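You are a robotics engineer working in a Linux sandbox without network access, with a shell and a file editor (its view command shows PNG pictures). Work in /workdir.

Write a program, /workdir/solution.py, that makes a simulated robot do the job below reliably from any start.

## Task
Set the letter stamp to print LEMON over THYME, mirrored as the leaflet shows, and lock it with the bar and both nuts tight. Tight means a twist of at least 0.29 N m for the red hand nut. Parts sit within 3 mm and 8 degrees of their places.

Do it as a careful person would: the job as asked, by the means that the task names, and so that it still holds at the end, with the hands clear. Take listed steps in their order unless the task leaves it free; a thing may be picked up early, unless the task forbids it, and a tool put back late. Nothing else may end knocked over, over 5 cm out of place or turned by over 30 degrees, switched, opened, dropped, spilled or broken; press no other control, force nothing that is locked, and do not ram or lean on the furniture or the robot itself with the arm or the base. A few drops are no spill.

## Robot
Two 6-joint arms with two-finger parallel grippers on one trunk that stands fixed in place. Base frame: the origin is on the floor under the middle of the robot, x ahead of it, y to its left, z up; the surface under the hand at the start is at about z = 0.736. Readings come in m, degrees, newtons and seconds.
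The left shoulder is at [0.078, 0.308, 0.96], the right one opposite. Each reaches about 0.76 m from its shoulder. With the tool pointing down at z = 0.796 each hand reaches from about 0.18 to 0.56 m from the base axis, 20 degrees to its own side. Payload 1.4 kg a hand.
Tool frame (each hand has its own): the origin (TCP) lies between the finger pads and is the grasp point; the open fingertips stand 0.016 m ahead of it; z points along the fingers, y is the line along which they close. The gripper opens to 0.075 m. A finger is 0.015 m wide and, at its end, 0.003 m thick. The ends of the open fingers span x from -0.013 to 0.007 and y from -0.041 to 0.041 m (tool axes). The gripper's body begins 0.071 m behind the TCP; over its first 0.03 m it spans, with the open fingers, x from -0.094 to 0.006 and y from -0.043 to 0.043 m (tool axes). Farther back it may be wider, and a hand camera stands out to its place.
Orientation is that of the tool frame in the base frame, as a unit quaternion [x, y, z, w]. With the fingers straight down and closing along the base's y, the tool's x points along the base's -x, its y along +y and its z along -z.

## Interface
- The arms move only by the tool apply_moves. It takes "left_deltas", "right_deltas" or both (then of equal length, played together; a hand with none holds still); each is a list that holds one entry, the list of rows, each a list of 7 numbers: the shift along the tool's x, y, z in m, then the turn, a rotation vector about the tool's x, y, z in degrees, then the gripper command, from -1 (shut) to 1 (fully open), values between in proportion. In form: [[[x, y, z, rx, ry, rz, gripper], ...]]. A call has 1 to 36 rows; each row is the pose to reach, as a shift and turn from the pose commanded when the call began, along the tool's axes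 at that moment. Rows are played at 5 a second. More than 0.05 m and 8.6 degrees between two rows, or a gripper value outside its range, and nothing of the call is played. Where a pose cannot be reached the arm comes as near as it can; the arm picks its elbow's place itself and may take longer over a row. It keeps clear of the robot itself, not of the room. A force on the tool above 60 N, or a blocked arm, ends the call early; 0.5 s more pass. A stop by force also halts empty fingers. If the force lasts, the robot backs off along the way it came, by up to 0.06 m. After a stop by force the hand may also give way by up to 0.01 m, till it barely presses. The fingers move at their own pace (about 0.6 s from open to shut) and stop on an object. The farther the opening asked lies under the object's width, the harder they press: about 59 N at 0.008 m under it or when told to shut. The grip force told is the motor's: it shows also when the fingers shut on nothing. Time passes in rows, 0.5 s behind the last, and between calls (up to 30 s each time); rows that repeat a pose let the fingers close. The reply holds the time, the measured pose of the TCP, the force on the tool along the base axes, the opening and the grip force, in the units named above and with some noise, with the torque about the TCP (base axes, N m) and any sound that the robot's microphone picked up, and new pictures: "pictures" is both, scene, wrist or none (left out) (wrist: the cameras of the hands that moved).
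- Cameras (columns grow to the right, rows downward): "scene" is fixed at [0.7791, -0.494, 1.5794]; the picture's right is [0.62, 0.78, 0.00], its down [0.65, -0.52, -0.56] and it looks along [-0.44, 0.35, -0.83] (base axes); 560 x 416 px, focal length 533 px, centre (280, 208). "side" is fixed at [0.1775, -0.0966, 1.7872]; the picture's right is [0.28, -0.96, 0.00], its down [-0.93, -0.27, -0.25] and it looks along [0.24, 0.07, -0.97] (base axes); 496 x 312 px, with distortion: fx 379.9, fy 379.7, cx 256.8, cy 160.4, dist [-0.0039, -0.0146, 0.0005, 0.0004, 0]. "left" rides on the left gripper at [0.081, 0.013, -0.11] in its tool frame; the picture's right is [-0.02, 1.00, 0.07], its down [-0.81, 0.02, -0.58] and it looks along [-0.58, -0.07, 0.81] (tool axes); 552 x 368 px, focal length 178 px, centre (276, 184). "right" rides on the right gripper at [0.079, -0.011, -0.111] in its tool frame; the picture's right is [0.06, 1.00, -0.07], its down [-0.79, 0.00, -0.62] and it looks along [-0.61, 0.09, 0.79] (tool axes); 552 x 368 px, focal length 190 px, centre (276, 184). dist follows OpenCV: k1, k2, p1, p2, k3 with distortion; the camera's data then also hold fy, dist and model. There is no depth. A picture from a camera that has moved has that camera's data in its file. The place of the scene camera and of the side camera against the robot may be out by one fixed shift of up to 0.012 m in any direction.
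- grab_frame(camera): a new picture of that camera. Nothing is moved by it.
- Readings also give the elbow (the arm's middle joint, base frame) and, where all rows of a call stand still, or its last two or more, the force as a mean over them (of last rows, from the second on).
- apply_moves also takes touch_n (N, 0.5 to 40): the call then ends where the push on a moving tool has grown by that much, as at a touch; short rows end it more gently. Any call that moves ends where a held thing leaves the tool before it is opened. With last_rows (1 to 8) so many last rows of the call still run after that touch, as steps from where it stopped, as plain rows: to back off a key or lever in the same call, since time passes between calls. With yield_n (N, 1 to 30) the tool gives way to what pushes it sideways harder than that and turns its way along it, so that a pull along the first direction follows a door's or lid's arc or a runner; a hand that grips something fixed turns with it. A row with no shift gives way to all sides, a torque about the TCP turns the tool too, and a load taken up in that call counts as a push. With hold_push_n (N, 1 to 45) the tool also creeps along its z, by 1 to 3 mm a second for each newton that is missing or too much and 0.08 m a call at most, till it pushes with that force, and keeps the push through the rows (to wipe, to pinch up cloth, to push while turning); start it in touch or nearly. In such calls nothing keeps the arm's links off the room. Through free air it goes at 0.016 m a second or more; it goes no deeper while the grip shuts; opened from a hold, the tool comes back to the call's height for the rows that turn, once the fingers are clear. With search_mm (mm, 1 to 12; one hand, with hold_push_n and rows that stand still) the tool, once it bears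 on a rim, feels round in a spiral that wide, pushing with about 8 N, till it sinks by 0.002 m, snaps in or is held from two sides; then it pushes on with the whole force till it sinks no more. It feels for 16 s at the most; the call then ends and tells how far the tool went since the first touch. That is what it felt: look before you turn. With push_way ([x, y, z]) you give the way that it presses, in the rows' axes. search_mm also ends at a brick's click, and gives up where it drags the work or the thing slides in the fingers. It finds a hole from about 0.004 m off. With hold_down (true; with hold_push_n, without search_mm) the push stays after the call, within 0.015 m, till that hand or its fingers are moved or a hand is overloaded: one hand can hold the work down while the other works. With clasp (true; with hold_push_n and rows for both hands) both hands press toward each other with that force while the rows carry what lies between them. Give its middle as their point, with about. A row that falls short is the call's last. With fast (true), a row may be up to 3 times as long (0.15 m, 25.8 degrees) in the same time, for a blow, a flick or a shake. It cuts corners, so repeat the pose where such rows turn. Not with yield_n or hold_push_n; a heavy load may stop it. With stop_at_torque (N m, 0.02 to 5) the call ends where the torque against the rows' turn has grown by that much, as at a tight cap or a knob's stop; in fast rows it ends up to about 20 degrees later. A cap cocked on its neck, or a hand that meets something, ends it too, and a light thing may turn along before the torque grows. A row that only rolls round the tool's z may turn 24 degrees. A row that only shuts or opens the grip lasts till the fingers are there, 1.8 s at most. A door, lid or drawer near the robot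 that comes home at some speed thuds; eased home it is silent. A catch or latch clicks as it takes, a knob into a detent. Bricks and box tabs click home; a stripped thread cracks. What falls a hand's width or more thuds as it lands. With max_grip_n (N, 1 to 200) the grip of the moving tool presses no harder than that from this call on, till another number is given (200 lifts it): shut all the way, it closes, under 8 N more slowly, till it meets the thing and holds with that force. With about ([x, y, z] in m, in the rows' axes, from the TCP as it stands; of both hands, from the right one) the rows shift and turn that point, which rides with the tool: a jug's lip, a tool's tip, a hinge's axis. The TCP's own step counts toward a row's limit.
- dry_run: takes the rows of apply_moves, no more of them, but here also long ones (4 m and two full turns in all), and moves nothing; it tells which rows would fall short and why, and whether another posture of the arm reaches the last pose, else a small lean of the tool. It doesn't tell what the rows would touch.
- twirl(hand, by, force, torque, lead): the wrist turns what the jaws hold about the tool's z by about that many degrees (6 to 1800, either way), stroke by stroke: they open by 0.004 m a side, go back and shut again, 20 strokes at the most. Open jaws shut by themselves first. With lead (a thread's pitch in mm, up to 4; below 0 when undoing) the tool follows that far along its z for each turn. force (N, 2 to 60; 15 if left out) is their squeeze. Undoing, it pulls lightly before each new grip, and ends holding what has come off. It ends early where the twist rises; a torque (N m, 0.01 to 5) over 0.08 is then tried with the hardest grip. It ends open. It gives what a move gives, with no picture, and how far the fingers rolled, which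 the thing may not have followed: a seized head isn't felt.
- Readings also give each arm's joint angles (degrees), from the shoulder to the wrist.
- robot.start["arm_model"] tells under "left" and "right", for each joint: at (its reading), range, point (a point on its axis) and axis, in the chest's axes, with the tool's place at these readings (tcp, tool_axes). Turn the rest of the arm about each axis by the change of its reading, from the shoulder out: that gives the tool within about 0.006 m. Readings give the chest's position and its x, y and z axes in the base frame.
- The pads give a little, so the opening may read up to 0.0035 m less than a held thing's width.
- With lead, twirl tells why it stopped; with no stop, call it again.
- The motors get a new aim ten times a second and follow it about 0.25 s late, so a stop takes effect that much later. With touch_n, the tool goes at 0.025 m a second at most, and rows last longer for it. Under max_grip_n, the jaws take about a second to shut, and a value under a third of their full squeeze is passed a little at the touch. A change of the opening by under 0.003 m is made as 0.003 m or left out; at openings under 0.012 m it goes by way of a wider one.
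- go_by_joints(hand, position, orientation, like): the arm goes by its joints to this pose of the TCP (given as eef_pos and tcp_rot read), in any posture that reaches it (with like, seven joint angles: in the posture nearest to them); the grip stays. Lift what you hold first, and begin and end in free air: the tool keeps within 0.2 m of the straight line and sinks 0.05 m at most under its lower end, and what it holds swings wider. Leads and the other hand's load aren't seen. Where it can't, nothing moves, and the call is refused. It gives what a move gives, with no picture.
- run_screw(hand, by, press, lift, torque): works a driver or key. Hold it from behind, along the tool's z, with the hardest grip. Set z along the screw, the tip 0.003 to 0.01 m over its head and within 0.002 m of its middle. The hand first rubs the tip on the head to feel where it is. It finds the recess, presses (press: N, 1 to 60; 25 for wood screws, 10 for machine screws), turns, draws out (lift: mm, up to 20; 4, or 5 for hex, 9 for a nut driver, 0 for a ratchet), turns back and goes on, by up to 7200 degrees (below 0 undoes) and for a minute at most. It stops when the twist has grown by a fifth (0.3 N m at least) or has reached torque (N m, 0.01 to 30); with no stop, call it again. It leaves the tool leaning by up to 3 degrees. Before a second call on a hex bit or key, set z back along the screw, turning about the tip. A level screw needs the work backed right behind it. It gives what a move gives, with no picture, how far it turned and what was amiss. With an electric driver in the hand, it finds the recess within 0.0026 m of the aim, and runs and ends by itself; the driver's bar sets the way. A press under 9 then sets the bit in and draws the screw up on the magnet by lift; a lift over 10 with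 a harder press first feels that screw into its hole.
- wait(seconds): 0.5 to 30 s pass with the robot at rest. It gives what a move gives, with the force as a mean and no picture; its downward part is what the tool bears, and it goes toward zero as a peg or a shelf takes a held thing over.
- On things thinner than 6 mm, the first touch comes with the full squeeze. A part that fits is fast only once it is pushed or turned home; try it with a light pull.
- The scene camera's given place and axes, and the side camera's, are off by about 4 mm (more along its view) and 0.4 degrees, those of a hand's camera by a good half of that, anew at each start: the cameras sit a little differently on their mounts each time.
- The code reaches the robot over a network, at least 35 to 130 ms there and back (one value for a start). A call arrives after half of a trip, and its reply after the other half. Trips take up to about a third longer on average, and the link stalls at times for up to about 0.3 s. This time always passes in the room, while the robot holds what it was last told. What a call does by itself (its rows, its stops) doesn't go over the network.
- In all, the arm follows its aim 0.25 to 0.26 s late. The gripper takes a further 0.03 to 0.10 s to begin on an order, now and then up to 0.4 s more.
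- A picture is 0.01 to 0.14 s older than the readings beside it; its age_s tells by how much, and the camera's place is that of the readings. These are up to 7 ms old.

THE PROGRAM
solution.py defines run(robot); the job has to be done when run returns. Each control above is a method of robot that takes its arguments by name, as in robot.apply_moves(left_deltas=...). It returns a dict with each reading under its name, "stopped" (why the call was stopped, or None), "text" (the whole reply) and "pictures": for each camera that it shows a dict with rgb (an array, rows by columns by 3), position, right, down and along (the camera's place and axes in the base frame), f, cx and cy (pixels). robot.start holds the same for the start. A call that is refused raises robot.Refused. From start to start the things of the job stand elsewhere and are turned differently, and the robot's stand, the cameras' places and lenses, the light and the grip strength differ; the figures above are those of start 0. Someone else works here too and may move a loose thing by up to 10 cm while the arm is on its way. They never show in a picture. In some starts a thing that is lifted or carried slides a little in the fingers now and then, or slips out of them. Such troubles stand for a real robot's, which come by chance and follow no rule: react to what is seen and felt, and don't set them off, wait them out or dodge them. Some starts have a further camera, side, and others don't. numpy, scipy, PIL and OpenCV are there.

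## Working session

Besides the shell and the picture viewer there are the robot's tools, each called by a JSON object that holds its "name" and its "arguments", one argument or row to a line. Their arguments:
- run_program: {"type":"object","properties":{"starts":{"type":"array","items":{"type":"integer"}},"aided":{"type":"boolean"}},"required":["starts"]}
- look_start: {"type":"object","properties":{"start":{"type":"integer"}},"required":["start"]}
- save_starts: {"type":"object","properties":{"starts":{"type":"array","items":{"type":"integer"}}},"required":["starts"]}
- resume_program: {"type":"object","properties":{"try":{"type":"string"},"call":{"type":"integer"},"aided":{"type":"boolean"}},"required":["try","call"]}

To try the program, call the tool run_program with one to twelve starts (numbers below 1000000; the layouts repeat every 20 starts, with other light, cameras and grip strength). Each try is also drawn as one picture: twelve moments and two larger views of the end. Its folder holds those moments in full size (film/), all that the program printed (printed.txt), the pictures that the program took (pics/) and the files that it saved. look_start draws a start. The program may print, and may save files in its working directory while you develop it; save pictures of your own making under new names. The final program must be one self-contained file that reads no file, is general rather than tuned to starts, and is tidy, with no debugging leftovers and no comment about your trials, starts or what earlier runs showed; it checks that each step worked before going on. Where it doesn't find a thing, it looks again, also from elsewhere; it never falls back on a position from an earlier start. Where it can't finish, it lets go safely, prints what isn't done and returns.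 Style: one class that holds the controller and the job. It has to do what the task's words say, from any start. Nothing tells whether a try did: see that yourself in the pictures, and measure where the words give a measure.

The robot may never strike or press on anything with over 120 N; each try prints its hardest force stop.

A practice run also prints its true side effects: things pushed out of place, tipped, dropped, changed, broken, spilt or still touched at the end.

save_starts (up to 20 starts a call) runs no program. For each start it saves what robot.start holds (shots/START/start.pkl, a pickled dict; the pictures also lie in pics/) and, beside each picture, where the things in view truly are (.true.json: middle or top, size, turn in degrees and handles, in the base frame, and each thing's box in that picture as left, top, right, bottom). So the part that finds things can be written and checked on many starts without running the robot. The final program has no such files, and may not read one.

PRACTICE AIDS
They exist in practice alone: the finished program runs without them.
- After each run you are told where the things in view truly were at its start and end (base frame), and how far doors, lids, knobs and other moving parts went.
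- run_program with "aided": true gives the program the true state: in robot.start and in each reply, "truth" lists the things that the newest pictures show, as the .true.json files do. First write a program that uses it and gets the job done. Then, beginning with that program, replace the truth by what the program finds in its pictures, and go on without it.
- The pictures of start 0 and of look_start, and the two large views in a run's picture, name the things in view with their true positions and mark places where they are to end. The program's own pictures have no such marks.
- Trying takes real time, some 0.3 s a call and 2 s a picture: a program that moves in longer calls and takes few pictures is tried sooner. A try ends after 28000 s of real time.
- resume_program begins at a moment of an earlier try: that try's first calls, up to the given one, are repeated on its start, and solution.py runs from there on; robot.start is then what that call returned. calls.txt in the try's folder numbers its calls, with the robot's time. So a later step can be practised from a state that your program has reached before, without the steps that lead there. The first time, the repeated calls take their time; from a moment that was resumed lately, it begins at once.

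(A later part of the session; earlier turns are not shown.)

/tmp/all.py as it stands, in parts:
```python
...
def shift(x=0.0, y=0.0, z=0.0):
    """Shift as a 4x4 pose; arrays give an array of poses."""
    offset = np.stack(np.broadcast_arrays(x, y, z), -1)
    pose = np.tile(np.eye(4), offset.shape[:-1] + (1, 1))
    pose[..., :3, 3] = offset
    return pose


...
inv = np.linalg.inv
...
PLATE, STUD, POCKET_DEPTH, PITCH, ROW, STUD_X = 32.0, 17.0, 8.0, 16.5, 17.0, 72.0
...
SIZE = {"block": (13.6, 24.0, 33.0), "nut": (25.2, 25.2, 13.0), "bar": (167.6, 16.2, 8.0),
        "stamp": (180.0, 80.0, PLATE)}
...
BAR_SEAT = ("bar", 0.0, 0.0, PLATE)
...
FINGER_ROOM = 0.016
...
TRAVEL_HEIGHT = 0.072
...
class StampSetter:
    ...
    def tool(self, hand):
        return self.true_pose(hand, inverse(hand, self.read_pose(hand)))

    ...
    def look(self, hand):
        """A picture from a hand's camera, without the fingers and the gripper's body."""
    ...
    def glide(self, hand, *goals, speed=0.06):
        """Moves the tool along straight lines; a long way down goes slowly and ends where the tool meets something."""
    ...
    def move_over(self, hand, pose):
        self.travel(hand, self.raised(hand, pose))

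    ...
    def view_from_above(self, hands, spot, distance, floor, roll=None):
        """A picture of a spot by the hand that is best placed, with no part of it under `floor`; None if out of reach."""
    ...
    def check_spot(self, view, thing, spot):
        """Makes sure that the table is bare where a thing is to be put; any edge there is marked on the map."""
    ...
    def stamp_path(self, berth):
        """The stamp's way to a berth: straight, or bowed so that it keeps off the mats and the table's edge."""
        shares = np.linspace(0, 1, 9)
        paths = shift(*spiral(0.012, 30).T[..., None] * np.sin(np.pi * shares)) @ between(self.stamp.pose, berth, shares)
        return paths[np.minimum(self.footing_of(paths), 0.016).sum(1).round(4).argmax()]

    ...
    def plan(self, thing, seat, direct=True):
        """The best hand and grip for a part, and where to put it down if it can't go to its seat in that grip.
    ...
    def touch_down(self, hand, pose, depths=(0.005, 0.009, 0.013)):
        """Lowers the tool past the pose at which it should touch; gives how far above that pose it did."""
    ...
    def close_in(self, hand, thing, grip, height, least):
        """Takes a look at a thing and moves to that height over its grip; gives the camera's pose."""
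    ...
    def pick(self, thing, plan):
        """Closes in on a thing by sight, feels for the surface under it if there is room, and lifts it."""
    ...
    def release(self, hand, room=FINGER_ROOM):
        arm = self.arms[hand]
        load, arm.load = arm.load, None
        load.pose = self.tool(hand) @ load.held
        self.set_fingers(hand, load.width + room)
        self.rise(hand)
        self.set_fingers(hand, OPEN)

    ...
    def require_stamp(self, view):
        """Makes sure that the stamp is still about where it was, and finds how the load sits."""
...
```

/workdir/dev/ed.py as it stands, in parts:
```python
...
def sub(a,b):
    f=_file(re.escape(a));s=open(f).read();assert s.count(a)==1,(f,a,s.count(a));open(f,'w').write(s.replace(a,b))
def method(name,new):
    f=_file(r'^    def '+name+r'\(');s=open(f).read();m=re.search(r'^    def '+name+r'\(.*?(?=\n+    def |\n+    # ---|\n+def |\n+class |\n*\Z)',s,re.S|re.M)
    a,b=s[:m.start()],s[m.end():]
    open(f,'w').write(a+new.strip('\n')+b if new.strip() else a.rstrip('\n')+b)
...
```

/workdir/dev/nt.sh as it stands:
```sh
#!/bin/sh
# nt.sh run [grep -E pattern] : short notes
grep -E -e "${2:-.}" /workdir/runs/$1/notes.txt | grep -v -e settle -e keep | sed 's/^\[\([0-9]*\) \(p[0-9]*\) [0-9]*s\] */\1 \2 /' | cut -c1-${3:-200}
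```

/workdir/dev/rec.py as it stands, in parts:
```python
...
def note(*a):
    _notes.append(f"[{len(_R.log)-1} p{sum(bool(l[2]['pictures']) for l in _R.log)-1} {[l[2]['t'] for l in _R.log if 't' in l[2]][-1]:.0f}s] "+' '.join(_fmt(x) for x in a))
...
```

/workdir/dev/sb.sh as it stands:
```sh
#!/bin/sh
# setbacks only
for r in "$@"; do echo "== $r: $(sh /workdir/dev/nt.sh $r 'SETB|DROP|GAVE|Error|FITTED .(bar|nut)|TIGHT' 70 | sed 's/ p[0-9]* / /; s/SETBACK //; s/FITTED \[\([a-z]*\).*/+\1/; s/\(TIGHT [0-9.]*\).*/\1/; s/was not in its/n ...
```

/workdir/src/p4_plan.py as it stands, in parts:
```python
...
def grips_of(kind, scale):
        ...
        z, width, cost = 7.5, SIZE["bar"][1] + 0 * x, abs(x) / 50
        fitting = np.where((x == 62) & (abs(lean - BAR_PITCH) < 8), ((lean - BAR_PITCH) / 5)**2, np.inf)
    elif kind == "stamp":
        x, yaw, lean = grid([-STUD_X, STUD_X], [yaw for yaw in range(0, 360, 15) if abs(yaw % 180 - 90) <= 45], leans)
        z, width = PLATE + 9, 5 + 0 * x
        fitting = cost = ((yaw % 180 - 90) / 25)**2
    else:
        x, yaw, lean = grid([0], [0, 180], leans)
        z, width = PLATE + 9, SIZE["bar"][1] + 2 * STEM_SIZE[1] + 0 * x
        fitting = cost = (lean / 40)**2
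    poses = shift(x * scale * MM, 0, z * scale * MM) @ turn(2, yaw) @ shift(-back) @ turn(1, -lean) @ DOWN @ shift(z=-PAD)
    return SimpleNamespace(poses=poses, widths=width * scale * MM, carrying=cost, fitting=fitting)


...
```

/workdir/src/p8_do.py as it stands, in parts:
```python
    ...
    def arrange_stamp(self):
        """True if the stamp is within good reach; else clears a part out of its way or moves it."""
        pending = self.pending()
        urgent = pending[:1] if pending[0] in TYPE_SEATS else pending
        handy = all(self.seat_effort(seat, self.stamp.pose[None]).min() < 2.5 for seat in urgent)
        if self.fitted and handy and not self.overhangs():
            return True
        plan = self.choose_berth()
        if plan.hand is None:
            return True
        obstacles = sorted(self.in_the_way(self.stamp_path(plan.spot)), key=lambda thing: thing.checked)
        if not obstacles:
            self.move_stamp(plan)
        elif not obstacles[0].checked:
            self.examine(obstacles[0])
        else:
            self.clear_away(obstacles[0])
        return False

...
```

```bash
cd /workdir; cat dev/ed.py; cat dev/mk.sh; cat > /tmp/e.py <<'E'
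exec(open('/workdir/dev/ed.py').read())
method('move_stamp','''    def slide_stamp(self, plan):
        """Slides the stamp by its type, held lightly and right down on the plate: a hard grip higher up tips the type out."""
        hand, arm, stamp = plan.hand, self.arms[plan.hand], self.stamp
        arm.opening = plan.width + FINGER_ROOM
        self.move_over(hand, stamp.pose @ plan.grip)
        for height in (0.025, 0.007):
            self.close_in(hand, stamp, plan.grip, height, 0)
        stamp.pose = shift(z=self.touch_down(hand, stamp.pose @ plan.grip)) @ stamp.pose
        stamp.held, stamp.width = inv(self.tool(hand)) @ stamp.pose, plan.width
        arm.load, arm.opening = stamp, plan.width - 0.0025
        path = shift(z=-0.003) @ self.stamp_path(plan.spot)[::2] @ plan.grip
        self.glide(hand, *path, speed=0.04)
        lag = (path[-1] - self.tool(hand))[:2, 3]
        self.glide(hand, shift(*lag.clip(-0.025, 0.025)) @ path[-1], speed=0.04)
        note("  slid", lag * 1000, (path[-1] - self.tool(hand))[:3, 3] * 1000, self.reply[hand + "_opening"] * 1000, plan.width * 1000, self.reply[hand + "_grasp_force"], self.reply[hand + "_ft_force"])

    def move_stamp(self, plan):
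        view = self.view_from_above([plan.hand], plan.spot[:3, 3], 0.24, TRAVEL_HEIGHT) or self.look(plan.hand)
        self.check_spot(view, self.stamp, plan.spot)
        if BAR_SEAT in self.fitted:
            self.slide_stamp(plan)
        else:
            self.pick(self.stamp, plan)
            path = self.stamp_path(plan.spot)[::2] @ inv(self.stamp.held)
            self.glide(plan.hand, *shift(z=0.018) @ path, speed=0.05)
            self.touch_down(plan.hand, path[-1])
        self.release(plan.hand)
        self.require_stamp(self.look(plan.hand))
''')
sub('z, width = PLATE + 9, SIZE["bar"][1]','z, width = PLATE + 7, SIZE["bar"][1]')
E
python /tmp/e.py; sh dev/mk.sh; ls dev | tr '\n' ' '
```

```text
import re,glob
def _file(pat):
    F=[f for f in sorted(glob.glob('/workdir/src/p*.py')) if re.search(pat,open(f).read(),re.M)];assert len(F)==1,(pat,F);return F[0]
def sub(a,b):
    f=_file(re.escape(a));s=open(f).read();assert s.count(a)==1,(f,a,s.count(a));open(f,'w').write(s.replace(a,b))
def method(name,new):
    f=_file(r'^    def '+name+r'\(');s=open(f).read();m=re.search(r'^    def '+name+r'\(.*?(?=\n+    def |\n+    # ---|\n+def |\n+class |\n*\Z)',s,re.S|re.M)
    a,b=s[:m.start()],s[m.end():]
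    open(f,'w').write(a+new.strip('\n')+b if new.strip() else a.rstrip('\n')+b)
def function(name,new):
    f=_file(r'^def '+name+r'\(');s=open(f).read();m=re.search(r'^def '+name+r'\(.*?(?=\n+[^\s]|\n*\Z)',s,re.S|re.M)
    a,b=s[:m.start()],s[m.end():]
    open(f,'w').write(a+new.strip('\n')+b if new.strip() else a.rstrip('\n')+b)
#!/bin/sh
cd /workdir; cat src/p*.py "$@" dev/rec.py > solution.py; python -m py_compile solution.py && wc -l solution.py
2231 solution.py
a.png b.png barviews.pk base.py bench.pkl bench.py blocks.pkl c.png cal crop.py drift.py e1.py e2.py e3.py e4.py e5.py e6.py e7.py e8.py ed.py fr.py g1.py ins.py k1.py k_1.pkl k_13.pkl k_14.pkl k_17.pkl k_3.pkl k_6.pkl known.pkl lay.py lg.py lib0.py map.py mk.sh mkbench.py mock.py mont.py nr.sh nt.sh o1.txt o2.txt obs.pkl par.sh pv.py rec.py rs.py sb.sh sl.py slips.py sn.py st_14.pkl st_17.pkl su.sh sv_1.pkl sv_13.pkl sv_14.pkl sv_17.pkl sv_3.pkl sv_6.pkl t1.py t10.py t11.py t12.py t13.py t14.py t15.py t16.py t17.py t18.py t19.py t2.py t20.py t21.py t22.py t23.py t24.py t25.py t26.py t27.py t28.py t29.py t3.py t30.py t31.py t32.py t33.py t34.py t35.py t36.py t37.py t38.py t39.py t4.py t40.py t41.py t42.py t43.py t44.py t45.py t46.py t47.py t48.py t49.py t5.py t50.py t51.py t52.py t53.py t54.py t55.py t56.py t57.py t58.py t59.py t6.py t60.py t61.py t62.py t63.py t64.py t65.out t65.py t66.py t67.py t68.py t69.py t7.py t70.py t71.py t72.py t73.py t74.py t75.py t76.py t77.py t78.py t79.py t8.py t80.py t81.py t82.py t9.py tilts.py tr.py truefit.pk truth.py tv_1.pkl tv_13.pkl tv_14.pkl tv_17.pkl tv_3.pkl tv_6.pkl v0.py v1.py v2.py v3.py x_ins.py x_nut.py x_press.py x_survey.py 
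```

{"name": "run_program", "arguments": {
  "starts": [357,377,397,340,342,347,350,351,353,355,356,358]
}}

```text
start 357: the program ran to its end; ended at 1935 s after 1078 calls; force stops 0; side effects: none; picture: runs/048_start357/film.png
truly, at the start (base frame, m): letter stamp block middle [0.647, -0.188, 0.775], turned -64.0 degrees; letter l block middle [0.528, -0.13, 0.767], turned -138.0 degrees; letter e block middle [0.435, -0.451, 0.767], turned 17.0 degrees; letter m block middle [0.455, -0.14, 0.767], turned -65.0 degrees; letter o block middle [0.554, -0.165, 0.767], turned -152.0 degrees; letter n block middle [0.524, -0.279, 0.767], turned 160.0 degrees; letter t block middle [0.472, 0.04, 0.767], turned -39.0 degrees; letter h block middle [0.57, 0.057, 0.771], turned 44.0 degrees; letter y block middle [0.556, -0.33, 0.767], turned -69.0 degrees; letter m block middle [0.476, -0.101, 0.767], turned -131.0 degrees; letter e block middle [0.49, -0.03, 0.767], turned -145.0 degrees; brass lock bar middle [0.503, -0.248, 0.754], turned -91.0 degrees; red hand nut middle [0.744, -0.217, 0.756], turned 73.0 degrees; red hand nut middle [0.47, -0.397, 0.756], turned -107.0 degrees; letter a block middle [0.598, 0.027, 0.771], turned -91.0 degrees; long type mat middle [0.631, 0.055, 0.752], turned -85.0 degrees
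truly, at the end (base frame, m): letter stamp block middle [0.469, -0.036, 0.775], turned -92.0 degrees; letter l block middle [0.452, -0.001, 0.791], turned 88.0 degrees; letter e block middle [0.486, -0.071, 0.791], turned 89.0 degrees; letter m block middle [0.486, -0.054, 0.791], turned 88.0 degrees; letter o block middle [0.451, -0.053, 0.791], turned 88.0 degrees; letter n block middle [0.451, -0.07, 0.791], turned -92.0 degrees; letter t block middle [0.487, -0.003, 0.791], turned 88.0 degrees; letter h block middle [0.487, -0.02, 0.791], turned 88.0 degrees; letter y block middle [0.487, -0.036, 0.791], turned 88.0 degrees; letter m block middle [0.452, -0.036, 0.791], turned 88.0 degrees; letter e block middle [0.452, -0.019, 0.791], turned 90.0 degrees; brass lock bar middle [0.469, -0.037, 0.787], turned -92.0 degrees; red hand nut middle [0.467, -0.111, 0.798], turned 149.0 degrees; red hand nut middle [0.472, 0.038, 0.798], turned 162.0 degrees; short type mat middle [0.627, -0.439, 0.752], turned -92.0 degrees

start 377: the program ran to its end; ended at 1906 s after 1048 calls; force stops 0; side effects: none; picture: runs/048_start377/film.png
truly, at the start (base frame, m): letter stamp block middle [0.647, -0.188, 0.775], turned -64.0 degrees; letter l block middle [0.528, -0.13, 0.767], turned -138.0 degrees; letter e block middle [0.435, -0.451, 0.767], turned 17.0 degrees; letter m block middle [0.455, -0.14, 0.767], turned -65.0 degrees; letter o block middle [0.554, -0.165, 0.767], turned -152.0 degrees; letter n block middle [0.524, -0.279, 0.767], turned 160.0 degrees; letter t block middle [0.472, 0.04, 0.767], turned -39.0 degrees; letter h block middle [0.57, 0.057, 0.771], turned 44.0 degrees; letter y block middle [0.556, -0.33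, 0.767], turned -69.0 degrees; letter m block middle [0.476, -0.101, 0.767], turned -131.0 degrees; letter e block middle [0.49, -0.03, 0.767], turned -145.0 degrees; brass lock bar middle [0.503, -0.248, 0.754], turned -91.0 degrees; red hand nut middle [0.744, -0.217, 0.756], turned 73.0 degrees; red hand nut middle [0.47, -0.397, 0.756], turned -107.0 degrees; letter a block middle [0.598, 0.027, 0.771], turned -91.0 degrees; long type mat middle [0.631, 0.055, 0.752], turned -85.0 degrees
truly, at the end (base frame, m): letter stamp block middle [0.47, 0.007, 0.775], turned 86.0 degrees; letter l block middle [0.484, -0.028, 0.791], turned -94.0 degrees; letter e block middle [0.454, 0.042, 0.791], turned -94.0 degrees; letter m block middle [0.454, 0.025, 0.791], turned -94.0 degrees; letter o block middle [0.488, 0.023, 0.791], turned 86.0 degrees; letter n block middle [0.489, 0.04, 0.791], turned 86.0 degrees; letter t block middle [0.449, -0.026, 0.791], turned -94.0 degrees; letter h block middle [0.451, -0.009, 0.791], turned -94.0 degrees; letter y block middle [0.453, 0.009, 0.791], turned -94.0 degrees; letter m block middle [0.487, 0.006, 0.791], turned -94.0 degrees; letter e block middle [0.486, -0.012, 0.791], turned -94.0 degrees; brass lock bar middle [0.469, 0.007, 0.787], turned 86.0 degrees; red hand nut middle [0.475, 0.082, 0.798], turned -75.0 degrees; red hand nut middle [0.464, -0.067, 0.798], turned -117.0 degrees; short type mat middle [0.627, -0.439, 0.752], turned -92.0 degrees

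start 397: the program ran to its end; ended at 1864 s after 1065 calls; force stops 0; side effects: none; picture: runs/048_start397/film.png
truly, at the start (base frame, m): letter stamp block middle [0.647, -0.188, 0.775], turned -64.0 degrees; letter l block middle [0.528, -0.13, 0.767], turned -138.0 degrees; letter e block middle [0.436, -0.451, 0.767], turned 17.0 degrees; letter m block middle [0.455, -0.14, 0.767], turned -65.0 degrees; letter o block middle [0.554, -0.165, 0.767], turned -152.0 degrees; letter n block middle [0.524, -0.278, 0.767], turned 160.0 degrees; letter t block middle [0.472, 0.04, 0.767], turned -39.0 degrees; letter h block middle [0.57, 0.057, 0.771], turned 44.0 degrees; letter y block middle [0.556, -0.33, 0.767], turned -69.0 degrees; letter m block middle [0.476, -0.101, 0.767], turned -131.0 degrees; letter e block middle [0.49, -0.03, 0.767], turned -145.0 degrees; brass lock bar middle [0.503, -0.248, 0.754], turned -91.0 degrees; red hand nut middle [0.744, -0.217, 0.756], turned 73.0 degrees; red hand nut middle [0.47, -0.396, 0.756], turned -107.0 degrees; letter a block middle [0.598, 0.027, 0.771], turned -91.0 degrees; long type mat middle [0.631, 0.055, 0.752], turned -85.0 degrees
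truly, at the end (base frame, m): letter stamp block middle [0.459, -0.005, 0.775], turned -92.0 degrees; letter l block middle [0.442, 0.029, 0.791], turned 88.0 degrees; letter e block middle [0.475, -0.04, 0.791], turned 88.0 degrees; letter m block middle [0.475, -0.023, 0.791], turned 88.0 degrees; letter o block middle [0.44, -0.022, 0.791], turned -92.0 degrees; letter n block middle [0.44, -0.039, 0.791], turned 88.0 degrees; letter t block middle [0.477, 0.028, 0.791], turned 88.0 degrees; letter h block middle [0.476, 0.011, 0.791], turned 88.0 degrees; letter y block middle [0.476, -0.006, 0.791], turned 88.0 degrees; letter m block middle [0.44, -0.004, 0.791], turned 88.0 degrees; letter e block middle [0.441, 0.013, 0.791], turned 88.0 degrees; brass lock bar middle [0.458, -0.005, 0.787], turned 88.0 degrees; red hand nut middle [0.461, 0.069, 0.798], turned -17.0 degrees; red hand nut middle [0.456, -0.08, 0.798], turned -78.0 degrees; short type mat middle [0.627, -0.438, 0.752], turned -92.0 degrees

start 340: the program ran to its end; ended at 1506 s after 834 calls; force stops 0; side effects: none; picture: runs/048_start340/film.png
truly, at the start (base frame, m): letter stamp block middle [0.448, -0.168, 0.759], turned 13.0 degrees; letter l block middle [0.328, -0.05, 0.752], turned 63.0 degrees; letter e block middle [0.446, 0.005, 0.752], turned -38.0 degrees; letter m block middle [0.471, -0.073, 0.752], turned 161.0 degrees; letter o block middle [0.52, -0.031, 0.752], turned 110.0 degrees; letter n block middle [0.423, 0.264, 0.756], turned 131.0 degrees; letter t block middle [0.41, -0.036, 0.752], turned -160.0 degrees; letter h block middle [0.328, 0.016, 0.752], turned -36.0 degrees; letter y block middle [0.556, 0.106, 0.752],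 turned -44.0 degrees; letter m block middle [0.509, -0.432, 0.752], turned -114.0 degrees; letter e block middle [0.339, -0.328, 0.752], turned 88.0 degrees; brass lock bar middle [0.266, -0.101, 0.74], turned -86.0 degrees; red hand nut middle [0.418, 0.339, 0.742], turned 141.0 degrees; red hand nut middle [0.277, -0.267, 0.742], turned 25.0 degrees; letter a block middle [0.41, 0.135, 0.756], turned -95.0 degrees; short type mat middle [0.446, -0.315, 0.738], turned -90.0 degrees
truly, at the end (base frame, m): letter stamp block middle [0.371, -0.135, 0.759], turned -78.0 degrees; letter l block middle [0.393, -0.162, 0.774], turned -78.0 degrees; letter e block middle [0.39, -0.147, 0.774], turned -78.0 degrees; letter m block middle [0.387, -0.132, 0.774], turned -78.0 degrees; letter o block middle [0.384, -0.117, 0.774], turned -78.0 degrees; letter n block middle [0.381, -0.103, 0.774], turned 102.0 degrees; letter t block middle [0.363, -0.169, 0.774], turned -78.0 degrees; letter h block middle [0.359, -0.153, 0.774], turned -78.0 degrees; letter y block middle [0.356, -0.139, 0.774], turned -78.0 degrees; letter m block middle [0.353, -0.124, 0.774], turned -78.0 degrees; letter e block middle [0.35, -0.109, 0.774], turned -78.0 degrees; brass lock bar middle [0.372, -0.135, 0.77], turned 102.0 degrees; red hand nut middle [0.358, -0.07, 0.779], turned -171.0 degrees; red hand nut middle [0.385, -0.201, 0.779], turned 82.0 degrees; short type mat middle [0.446, -0.315, 0.738], turned -90.0 degrees; letter a block middle [0.41, 0.135, 0.756], turned -95.0 degrees

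start 342: the program ran to its end; ended at 1723 s after 958 calls; force stops 0; side effects: none; picture: runs/048_start342/film.png
truly, at the start (base frame, m): letter stamp block middle [0.585, 0.149, 0.764], turned -6.0 degrees; letter l block middle [0.513, 0.425, 0.76], turned -176.0 degrees; letter e block middle [0.356, 0.027, 0.756], turned -157.0 degrees; letter m block middle [0.431, 0.155, 0.756], turned -175.0 degrees; letter o block middle [0.676, 0.04, 0.756], turned 33.0 degrees; letter n block middle [0.424, 0.32, 0.756], turned 90.0 degrees; letter t block middle [0.431, -0.17, 0.756], turned -169.0 degrees; letter h block middle [0.473, 0.504, 0.756], turned 138.0 degrees; letter y block middle [0.628, 0.431, 0.76], turned 80.0 degrees; letter m block middle [0.59, -0.004, 0.756], turned -26.0 degrees; letter e block middle [0.391, 0.123, 0.756], turned 8.0 degrees; brass lock bar middle [0.436, 0.014, 0.744], turned -92.0 degrees; red hand nut middle [0.446, 0.199, 0.746], turned 159.0 degrees; red hand nut middle [0.508, -0.299, 0.746], turned -107.0 degrees; letter a block middle [0.531, 0.314, 0.76], turned -97.0 degrees; long type mat middle [0.567, 0.338, 0.742], turned -92.0 degrees
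truly, at the end (base frame, m): letter stamp block middle [0.437, 0.057, 0.764], turned 63.0 degrees; letter l block middle [0.438, 0.02, 0.78], turned -116.0 degrees; letter e block middle [0.436, 0.094, 0.78], turned -116.0 degrees; letter m block middle [0.452, 0.049, 0.78], turned -117.0 degrees; letter o block middle [0.46, 0.064, 0.78], turned 64.0 degrees; letter n block middle [0.467, 0.079, 0.78], turned 63.0 degrees; letter t block middle [0.407, 0.035, 0.78], turned -116.0 degrees; letter h block middle [0.414, 0.05, 0.78], turned -116.0 degrees; letter y block middle [0.421, 0.065, 0.78], turned -117.0 degrees; letter m block middle [0.429, 0.08, 0.78], turned -116.0 degrees; letter e block middle [0.445, 0.034, 0.78], turned -117.0 degrees; brass lock bar middle [0.437, 0.057, 0.776], turned -117.0 degrees; red hand nut middle [0.405, -0.008, 0.786], turned 52.0 degrees; red hand nut middle [0.469, 0.121, 0.786], turned 16.0 degrees; letter a block middle [0.531, 0.314, 0.76], turned -97.0 degrees; long type mat middle [0.567, 0.338, 0.742], turned -92.0 degrees

start 347: the program ran to its end; ended at 2144 s after 1206 calls; force stops 0; side effects: none; picture: runs/048_start347/film.png
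truly, at the start (base frame, m): letter stamp block middle [0.522, -0.1, 0.755], turned -95.0 degrees; letter l block middle [0.562, 0.038, 0.747], turned 25.0 degrees; letter e block middle [0.415, -0.222, 0.751], turned 135.0 degrees; letter m block middle [0.416, -0.091, 0.747], turned -145.0 degrees; letter o block middle [0.402, 0.144, 0.747], turned -105.0 degrees; letter n block middle [0.425, 0.072, 0.747], turned 95.0 degrees; letter t block middle [0.593, 0.004, 0.747], turned -5.0 degrees; letter h block middle [0.425, -0.054, 0.747], turned 62.0 degrees; letter y block middle [0.321, -0.196, 0.747], turned -11.0 degrees; letter m block middle [0.349, 0.14, 0.747], turned -87.0 degrees; letter e block middle [0.514, -0.327, 0.751], turned -125.0 degrees; brass lock bar middle [0.373, -0.005, 0.734], turned -88.0 degrees; red hand nut middle [0.365, 0.312, 0.737], turned -125.0 degrees; red hand nut middle [0.577, -0.212, 0.737], turned -30.0 degrees; letter a block middle [0.503, 0.162, 0.751], turned -98.0 degrees; long type mat middle [0.54, 0.185, 0.732], turned -93.0 degrees
truly, at the end (base frame, m): letter stamp block middle [0.413, -0.055, 0.755], turned -85.0 degrees; letter l block middle [0.393, -0.024, 0.771], turned 95.0 degrees; letter e block middle [0.432, -0.085, 0.771], turned 95.0 degrees; letter m block middle [0.431, -0.069, 0.771], turned 95.0 degrees; letter o block middle [0.398, -0.073, 0.771], turned -85.0 degrees; letter n block middle [0.399, -0.089, 0.771], turned 95.0 degrees; letter t block middle [0.426, -0.02, 0.771], turned 95.0 degrees; letter h block middle [0.428, -0.037, 0.771], turned 96.0 degrees; letter y block middle [0.429, -0.053, 0.771], turned 95.0 degrees; letter m block middle [0.396, -0.056, 0.771], turned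 96.0 degrees; letter e block middle [0.394, -0.04, 0.771], turned 96.0 degrees; brass lock bar middle [0.412, -0.054, 0.766], turned -85.0 degrees; red hand nut middle [0.419, -0.126, 0.776], turned -126.0 degrees; red hand nut middle [0.406, 0.017, 0.776], turned 105.0 degrees; short type mat middle [0.415, -0.293, 0.732], turned -58.0 degrees; letter a block middle [0.503, 0.162, 0.751], turned -98.0 degrees

start 350: the program ran to its end; ended at 1626 s after 876 calls; force stops 0; side effects: none; picture: runs/048_start350/film.png
truly, at the start (base frame, m): letter stamp block middle [0.463, -0.113, 0.766], turned -171.0 degrees; letter l block middle [0.298, -0.069, 0.758], turned -124.0 degrees; letter e block middle [0.338, -0.262, 0.758], turned -7.0 degrees; letter m block middle [0.297, -0.191, 0.758], turned 76.0 degrees; letter o block middle [0.502, -0.019, 0.758], turned 86.0 degrees; letter n block middle [0.281, 0.099, 0.758], turned -37.0 degrees; letter t block middle [0.282, 0.151, 0.758], turned -94.0 degrees; letter h block middle [0.551, 0.001, 0.758], turned -55.0 degrees; letter y block middle [0.402, -0.021, 0.758], turned -175.0 degrees; letter m block middle [0.546, 0.122, 0.758], turned -121.0 degrees; letter e block middle [0.286, -0.135, 0.758], turned -174.0 degrees; brass lock bar middle [0.322, 0.064, 0.746], turned -96.0 degrees; red hand nut middle [0.454, 0.048, 0.749], turned 124.0 degrees; red hand nut middle [0.451, -0.389, 0.749], turned 24.0 degrees; letter a block middle [0.406, 0.185, 0.762], turned -92.0 degrees; short type mat middle [0.469, -0.262, 0.744], turned -87.0 degrees
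truly, at the end (base frame, m): letter stamp block middle [0.421, -0.064, 0.766], turned 116.0 degrees; letter l block middle [0.451, -0.085, 0.782], turned -63.0 degrees; letter e block middle [0.392, -0.043, 0.782], turned -64.0 degrees; letter m block middle [0.399, -0.057, 0.782], turned -64.0 degrees; letter o block middle [0.429, -0.042, 0.782], turned 117.0 degrees; letter n block middle [0.422, -0.028, 0.782], turned 116.0 degrees; letter t block middle [0.421, -0.1, 0.782], turned -64.0 degrees; letter h block middle [0.414, -0.086, 0.782], turned -64.0 degrees; letter y block middle [0.406, -0.071, 0.782], turned -64.0 degrees; letter m block middle [0.436, -0.057, 0.782], turned -63.0 degrees; letter e block middle [0.443, -0.071, 0.782], turned -64.0 degrees; brass lock bar middle [0.421, -0.064, 0.777], turned 117.0 degrees; red hand nut middle [0.452, -0.127, 0.788], turned 173.0 degrees; red hand nut middle [0.39, -0.001, 0.788], turned -175.0 degrees; letter a block middle [0.406, 0.185, 0.762], turned -92.0 degrees; letter r block middle [0.473, 0.239, 0.762], turned -85.0 degrees

start 351: the program ran to its end; ended at 1721 s after 1021 calls; force stops 0; side effects: none; picture: runs/048_start351/film.png
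truly, at the start (base frame, m): letter stamp block middle [0.462, -0.186, 0.767], turned 139.0 degrees; letter l block middle [0.343, -0.402, 0.759], turned -63.0 degrees; letter e block middle [0.474, -0.553, 0.759], turned 70.0 degrees; letter m block middle [0.618, -0.069, 0.759], turned 156.0 degrees; letter o block middle [0.555, 0.161, 0.763], turned -127.0 degrees; letter n block middle [0.316, 0.176, 0.759], turned 18.0 degrees; letter t block middle [0.525, 0.011, 0.763], turned -120.0 degrees; letter h block middle [0.334, -0.229, 0.759], turned -170.0 degrees; letter y block middle [0.577, -0.114, 0.759], turned 26.0 degrees; letter m block middle [0.702, -0.313, 0.759], turned 93.0 degrees; letter e block middle [0.631, 0.183, 0.759], turned 168.0 degrees; brass lock bar middle [0.323, -0.117, 0.747], turned -87.0 degrees; red hand nut middle [0.366, 0.038, 0.749], turned -56.0 degrees; red hand nut middle [0.585, -0.271, 0.749], turned -151.0 degrees; short type mat middle [0.477, -0.375, 0.745], turned -93.0 degrees; letter a block middle [0.466, 0.076, 0.763], turned -99.0 degrees
truly, at the end (base frame, m): letter stamp block middle [0.396, -0.091, 0.767], turned 107.0 degrees; letter l block middle [0.421, -0.116, 0.782], turned -72.0 degrees; letter e block middle [0.372, -0.066, 0.782], turned -73.0 degrees; letter m block middle [0.412, -0.087, 0.782], turned -73.0 degrees; letter o block middle [0.407, -0.072, 0.782], turned -73.0 degrees; letter n block middle [0.402, -0.057, 0.782], turned -72.0 degrees; letter t block middle [0.39, -0.126, 0.782], turned -73.0 degrees; letter h block middle [0.385, -0.111, 0.782], turned -73.0 degrees; letter y block middle [0.38, -0.096, 0.782], turned -73.0 degrees; letter m block middle [0.376, -0.081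, 0.782], turned -73.0 degrees; letter e block middle [0.416, -0.102, 0.782], turned -73.0 degrees; brass lock bar middle [0.396, -0.092, 0.777], turned -73.0 degrees; red hand nut middle [0.376, -0.026, 0.787], turned -94.0 degrees; red hand nut middle [0.416, -0.157, 0.787], turned 133.0 degrees; short type mat middle [0.477, -0.375, 0.745], turned -93.0 degrees; letter a block middle [0.467, 0.076, 0.763], turned -98.0 degrees

start 353: the program ran to its end; ended at 1899 s after 1033 calls; force stops 0; side effects: none; picture: runs/048_start353/film.png
truly, at the start (base frame, m): letter stamp block middle [0.522, 0.056, 0.762], turned 85.0 degrees; letter l block middle [0.665, 0.403, 0.754], turned 26.0 degrees; letter e block middle [0.404, -0.15, 0.754], turned 21.0 degrees; letter m block middle [0.605, -0.007, 0.754], turned -166.0 degrees; letter o block middle [0.355, 0.064, 0.754], turned -43.0 degrees; letter n block middle [0.433, 0.053, 0.754], turned 86.0 degrees; letter t block middle [0.404, -0.089, 0.754], turned 132.0 degrees; letter h block middle [0.661, 0.303, 0.754], turned 113.0 degrees; letter y block middle [0.668, -0.115, 0.754], turned 149.0 degrees; letter m block middle [0.359, -0.059, 0.754], turned -82.0 degrees; letter e block middle [0.366, 0.344, 0.754], turned -39.0 degrees; brass lock bar middle [0.408, 0.105, 0.741], turned -87.0 degrees; red hand nut middle [0.638, 0.136, 0.743], turned -77.0 degrees; red hand nut middle [0.338, 0.019, 0.743], turned 20.0 degrees; letter a block middle [0.501, 0.275, 0.758], turned -93.0 degrees; long type mat middle [0.535, 0.302, 0.738], turned -88.0 degrees
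truly, at the end (base frame, m): letter stamp block middle [0.451, 0.064, 0.762], turned 63.0 degrees; letter l block middle [0.451, 0.025, 0.779], turned -117.0 degrees; letter e block middle [0.46, 0.04, 0.779], turned -117.0 degrees; letter m block middle [0.468, 0.056, 0.779], turned -117.0 degrees; letter o block middle [0.475, 0.072, 0.779], turned -117.0 degrees; letter n block middle [0.483, 0.087, 0.779], turned -117.0 degrees; letter t block middle [0.419, 0.042, 0.779], turned -117.0 degrees; letter h block middle [0.427, 0.057, 0.779], turned -117.0 degrees; letter y block middle [0.435, 0.073, 0.779], turned -117.0 degrees; letter m block middle [0.443, 0.088, 0.779], turned -117.0 degrees; letter e block middle [0.451, 0.104, 0.779], turned -117.0 degrees; brass lock bar middle [0.451, 0.064, 0.774], turned -117.0 degrees; red hand nut middle [0.416, -0.004, 0.786], turned 31.0 degrees; red hand nut middle [0.486, 0.132, 0.786], turned 30.0 degrees; letter a block middle [0.502, 0.275, 0.758], turned -93.0 degrees; long type mat middle [0.535, 0.302, 0.738], turned -87.0 degrees

start 355: the program ran to its end; ended at 1665 s after 922 calls; force stops 0; side effects: none; picture: runs/048_start355/film.png
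truly, at the start (base frame, m): letter stamp block middle [0.489, -0.044, 0.761], turned 114.0 degrees; letter l block middle [0.399, 0.25, 0.753], turned 168.0 degrees; letter e block middle [0.609, -0.032, 0.753], turned 38.0 degrees; letter m block middle [0.607, -0.186, 0.753], turned -142.0 degrees; letter o block middle [0.553, 0.286, 0.757], turned -105.0 degrees; letter n block middle [0.416, -0.219, 0.753], turned 123.0 degrees; letter t block middle [0.516, 0.233, 0.757], turned 118.0 degrees; letter h block middle [0.397, 0.161, 0.753], turned -153.0 degrees; letter y block middle [0.404, -0.126, 0.753], turned -158.0 degrees; letter m block middle [0.342, -0.11, 0.753], turned -150.0 degrees; letter e block middle [0.361, 0.121, 0.753], turned 11.0 degrees; brass lock bar middle [0.396, 0.05, 0.741], turned -101.0 degrees; red hand nut middle [0.448, 0.258, 0.744], turned 48.0 degrees; red hand nut middle [0.323, -0.385, 0.744], turned 178.0 degrees; letter a block middle [0.54, 0.194, 0.757], turned -110.0 degrees; long type mat middle [0.58, 0.209, 0.74], turned -104.0 degrees
truly, at the end (base frame, m): letter stamp block middle [0.411, 0.006, 0.761], turned 61.0 degrees; letter l block middle [0.412, 0.042, 0.776], turned 61.0 degrees; letter e block middle [0.404, 0.028, 0.776], turned 61.0 degrees; letter m block middle [0.396, 0.014, 0.776], turned 60.0 degrees; letter o block middle [0.389, 0.001, 0.776], turned -119.0 degrees; letter n block middle [0.381, -0.013, 0.776], turned -119.0 degrees; letter t block middle [0.44, 0.026, 0.776], turned 62.0 degrees; letter h block middle [0.432, 0.012, 0.776], turned 61.0 degrees; letter y block middle [0.425, -0.002, 0.776], turned 61.0 degrees; letter m block middle [0.417, -0.015, 0.776], turned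 61.0 degrees; letter e block middle [0.41, -0.029, 0.776], turned 61.0 degrees; brass lock bar middle [0.41, 0.006, 0.772], turned -119.0 degrees; red hand nut middle [0.443, 0.066, 0.782], turned -140.0 degrees; red hand nut middle [0.378, -0.054, 0.782], turned 167.0 degrees; short type mat middle [0.516, -0.285, 0.74], turned -95.0 degrees; letter a block middle [0.54, 0.194, 0.757], turned -110.0 degrees

start 356: the program ran to its end; ended at 1829 s after 975 calls; force stops 0; side effects: none; picture: runs/048_start356/film.png
truly, at the start (base frame, m): letter stamp block middle [0.461, -0.078, 0.756], turned -1.0 degrees; letter l block middle [0.588, -0.143, 0.748], turned 48.0 degrees; letter e block middle [0.307, -0.372, 0.748], turned 129.0 degrees; letter m block middle [0.596, 0.014, 0.748], turned -140.0 degrees; letter o block middle [0.495, 0.229, 0.752], turned -30.0 degrees; letter n block middle [0.595, 0.086, 0.748], turned -94.0 degrees; letter t block middle [0.307, -0.09, 0.748], turned -149.0 degrees; letter h block middle [0.421, -0.192, 0.748], turned 56.0 degrees; letter y block middle [0.267, -0.288, 0.748], turned -139.0 degrees; letter m block middle [0.653, 0.203, 0.748], turned 13.0 degrees; letter e block middle [0.515, -0.151, 0.748], turned -145.0 degrees; brass lock bar middle [0.337, -0.134, 0.736], turned -88.0 degrees; red hand nut middle [0.364, 0.003, 0.739], turned -83.0 degrees; red hand nut middle [0.413, -0.52, 0.739], turned 171.0 degrees; letter a block middle [0.44, 0.137, 0.752], turned -93.0 degrees; short type mat middle [0.461, -0.358, 0.734], turned -93.0 degrees
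truly, at the end (base frame, m): letter stamp block middle [0.356, -0.133, 0.756], turned -73.0 degrees; letter l block middle [0.381, -0.159, 0.772], turned -73.0 degrees; letter e block middle [0.331, -0.107, 0.772], turned -73.0 degrees; letter m block middle [0.372, -0.128, 0.772], turned -73.0 degrees; letter o block middle [0.367, -0.113, 0.772], turned -73.0 degrees; letter n block middle [0.362, -0.097, 0.772], turned -73.0 degrees; letter t block middle [0.349, -0.168, 0.772], turned -73.0 degrees; letter h block middle [0.345, -0.153, 0.772], turned -74.0 degrees; letter y block middle [0.34, -0.138, 0.772], turned -73.0 degrees; letter m block middle [0.335, -0.122, 0.772], turned -73.0 degrees; letter e block middle [0.376, -0.143, 0.772], turned -73.0 degrees; brass lock bar middle [0.356, -0.133, 0.767], turned -73.0 degrees; red hand nut middle [0.377, -0.2, 0.777], turned -176.0 degrees; red hand nut middle [0.336, -0.066, 0.777], turned -155.0 degrees; short type mat middle [0.461, -0.358, 0.734], turned -93.0 degrees; letter a block middle [0.44, 0.137, 0.752], turned -93.0 degrees

start 358: the program ran to its end; ended at 1642 s after 928 calls; force stops 0; side effects: none; picture: runs/048_start358/film.png
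truly, at the start (base frame, m): letter stamp block middle [0.496, -0.051, 0.756], turned -79.0 degrees; letter l block middle [0.488, 0.337, 0.748], turned 114.0 degrees; letter e block middle [0.393, -0.044, 0.748], turned -168.0 degrees; letter m block middle [0.317, 0.118, 0.748], turned -37.0 degrees; letter o block middle [0.337, -0.044, 0.748], turned -84.0 degrees; letter n block middle [0.594, -0.228, 0.748], turned -139.0 degrees; letter t block middle [0.393, -0.095, 0.748], turned 94.0 degrees; letter h block middle [0.469, -0.179, 0.748], turned -17.0 degrees; letter y block middle [0.641, -0.282, 0.748], turned -165.0 degrees; letter m block middle [0.593, 0.122, 0.748], turned -173.0 degrees; letter e block middle [0.386, 0.01, 0.748], turned -93.0 degrees; brass lock bar middle [0.341, -0.161, 0.736], turned -84.0 degrees; red hand nut middle [0.586, -0.056, 0.739], turned 63.0 degrees; red hand nut middle [0.317, -0.327, 0.739], turned 83.0 degrees; letter a block middle [0.439, 0.147, 0.752], turned -91.0 degrees; short type mat middle [0.51, -0.298, 0.735], turned -85.0 degrees
truly, at the end (base frame, m): letter stamp block middle [0.414, -0.077, 0.756], turned -87.0 degrees; letter l block middle [0.397, -0.048, 0.771], turned 93.0 degrees; letter e block middle [0.432, -0.107, 0.771], turned 93.0 degrees; letter m block middle [0.399, -0.079, 0.771], turned 93.0 degrees; letter o block middle [0.399, -0.094, 0.771], turned 93.0 degrees; letter n block middle [0.4, -0.109, 0.771], turned -87.0 degrees; letter t block middle [0.429, -0.046, 0.771], turned 94.0 degrees; letter h block middle [0.429, -0.061, 0.771], turned -86.0 degrees; letter y block middle [0.431, -0.076, 0.771], turned 93.0 degrees; letter m block middle [0.431, -0.092, 0.771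], turned 93.0 degrees; letter e block middle [0.398, -0.063, 0.771], turned 93.0 degrees; brass lock bar middle [0.414, -0.078, 0.766], turned 93.0 degrees; red hand nut middle [0.411, -0.01, 0.776], turned -140.0 degrees; red hand nut middle [0.418, -0.145, 0.776], turned -153.0 degrees; short type mat middle [0.51, -0.298, 0.735], turned -85.0 degrees; letter a block middle [0.439, 0.147, 0.752], turned -91.0 degrees
```

```bash
cd /workdir; sh dev/sb.sh $(ls runs | grep ^048); grep -h "slid" runs/048*/notes.txt; cat runs/048*/printed.txt; ls runs/048_start347/film
```

```text
== 048_start340: 517 +bar;561 +nut;668 TIGHT 0.46;722 +nut;828 TIGHT 0.46;
== 048_start342: 641 +bar;680 +nut;784 TIGHT 0.42;848 +nut;951 TIGHT 0.46;
== 048_start347: 194 a part not in place;842 +bar;879 +nut;1015 TIGHT 0.45;1080 +nut;1199 TIGHT 0.48;
== 048_start350: 197 the place was not free;597 +bar;638 +nut;734 TIGHT 0.45;771 +nut;870 TIGHT 0.49;
== 048_start351: 611 +bar;748 +nut;856 TIGHT 0.47;908 +nut;1014 TIGHT 0.46;
== 048_start353: 495 the hand was hindered;498 a part not in place;680 +bar;754 +nut;859 TIGHT 0.42;924 +nut;1027 TIGHT 0.53;
== 048_start355: 92 the grip missed;625 +bar;663 +nut;763 TIGHT 0.48;818 +nut;915 TIGHT 0.44;
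== 048_start356: 645 +bar;682 +nut;801 TIGHT 0.48;851 +nut;969 TIGHT 0.42;
== 048_start357: 666 +bar;795 +nut;892 TIGHT 0.44;974 +nut;1071 TIGHT 0.52;
== 048_start358: 574 +bar;642 +nut;762 TIGHT 0.48;802 +nut;921 TIGHT 0.51;
== 048_start377: 652 +bar;715 +nut;813 TIGHT 0.43;905 +nut;923 the grip missed the nut;944 the grip missed the nut;1042 TIGHT 0.42;
== 048_start397: 192 the stamp not in place;693 +bar;813 +nut;910 TIGHT 0.42;961 +nut;1059 TIGHT 0.5;
[890 p270 1476s]   slid [-7.1 -0.43] [-1.5 -2 -3] 47.5 47.55 15.4 [6.8 2.6 0.8]
[678 p176 1169s]   slid [-4.7 13] [-0.15 -0.38 -4] 49.6 49.12 15.6 [0.7 -6.1 6.1]
[906 p212 1609s]   slid [-2.1 -10.4] [-1 0.23 -3.3] 49.7 49.12 14.9 [-7.9 12.4 5.8]
[663 p174 1154s]   slid [-3.2 -1] [-2 -0.18 -3.8] 49.6 49.18 15.4 [8 0.7 1.7]
[828 p196 1488s]   slid [-0.45 11.4] [1 -0.94 -5.3] 49.9 49.18 15.6 [-7.4 -10.8 7.9]
[705 p190 1194s]   slid [-4.3 11.4] [-1.1 -1.4 -6.8] 49.7 49.51 15.6 [-4.5 -9 9]
00_0s.png
01_48s.png
02_124s.png
03_223s.png
04_355s.png
05_490s.png
06_751s.png
07_993s.png
08_1230s.png
09_1522s.png
10_1776s.png
11_2144s.png
```

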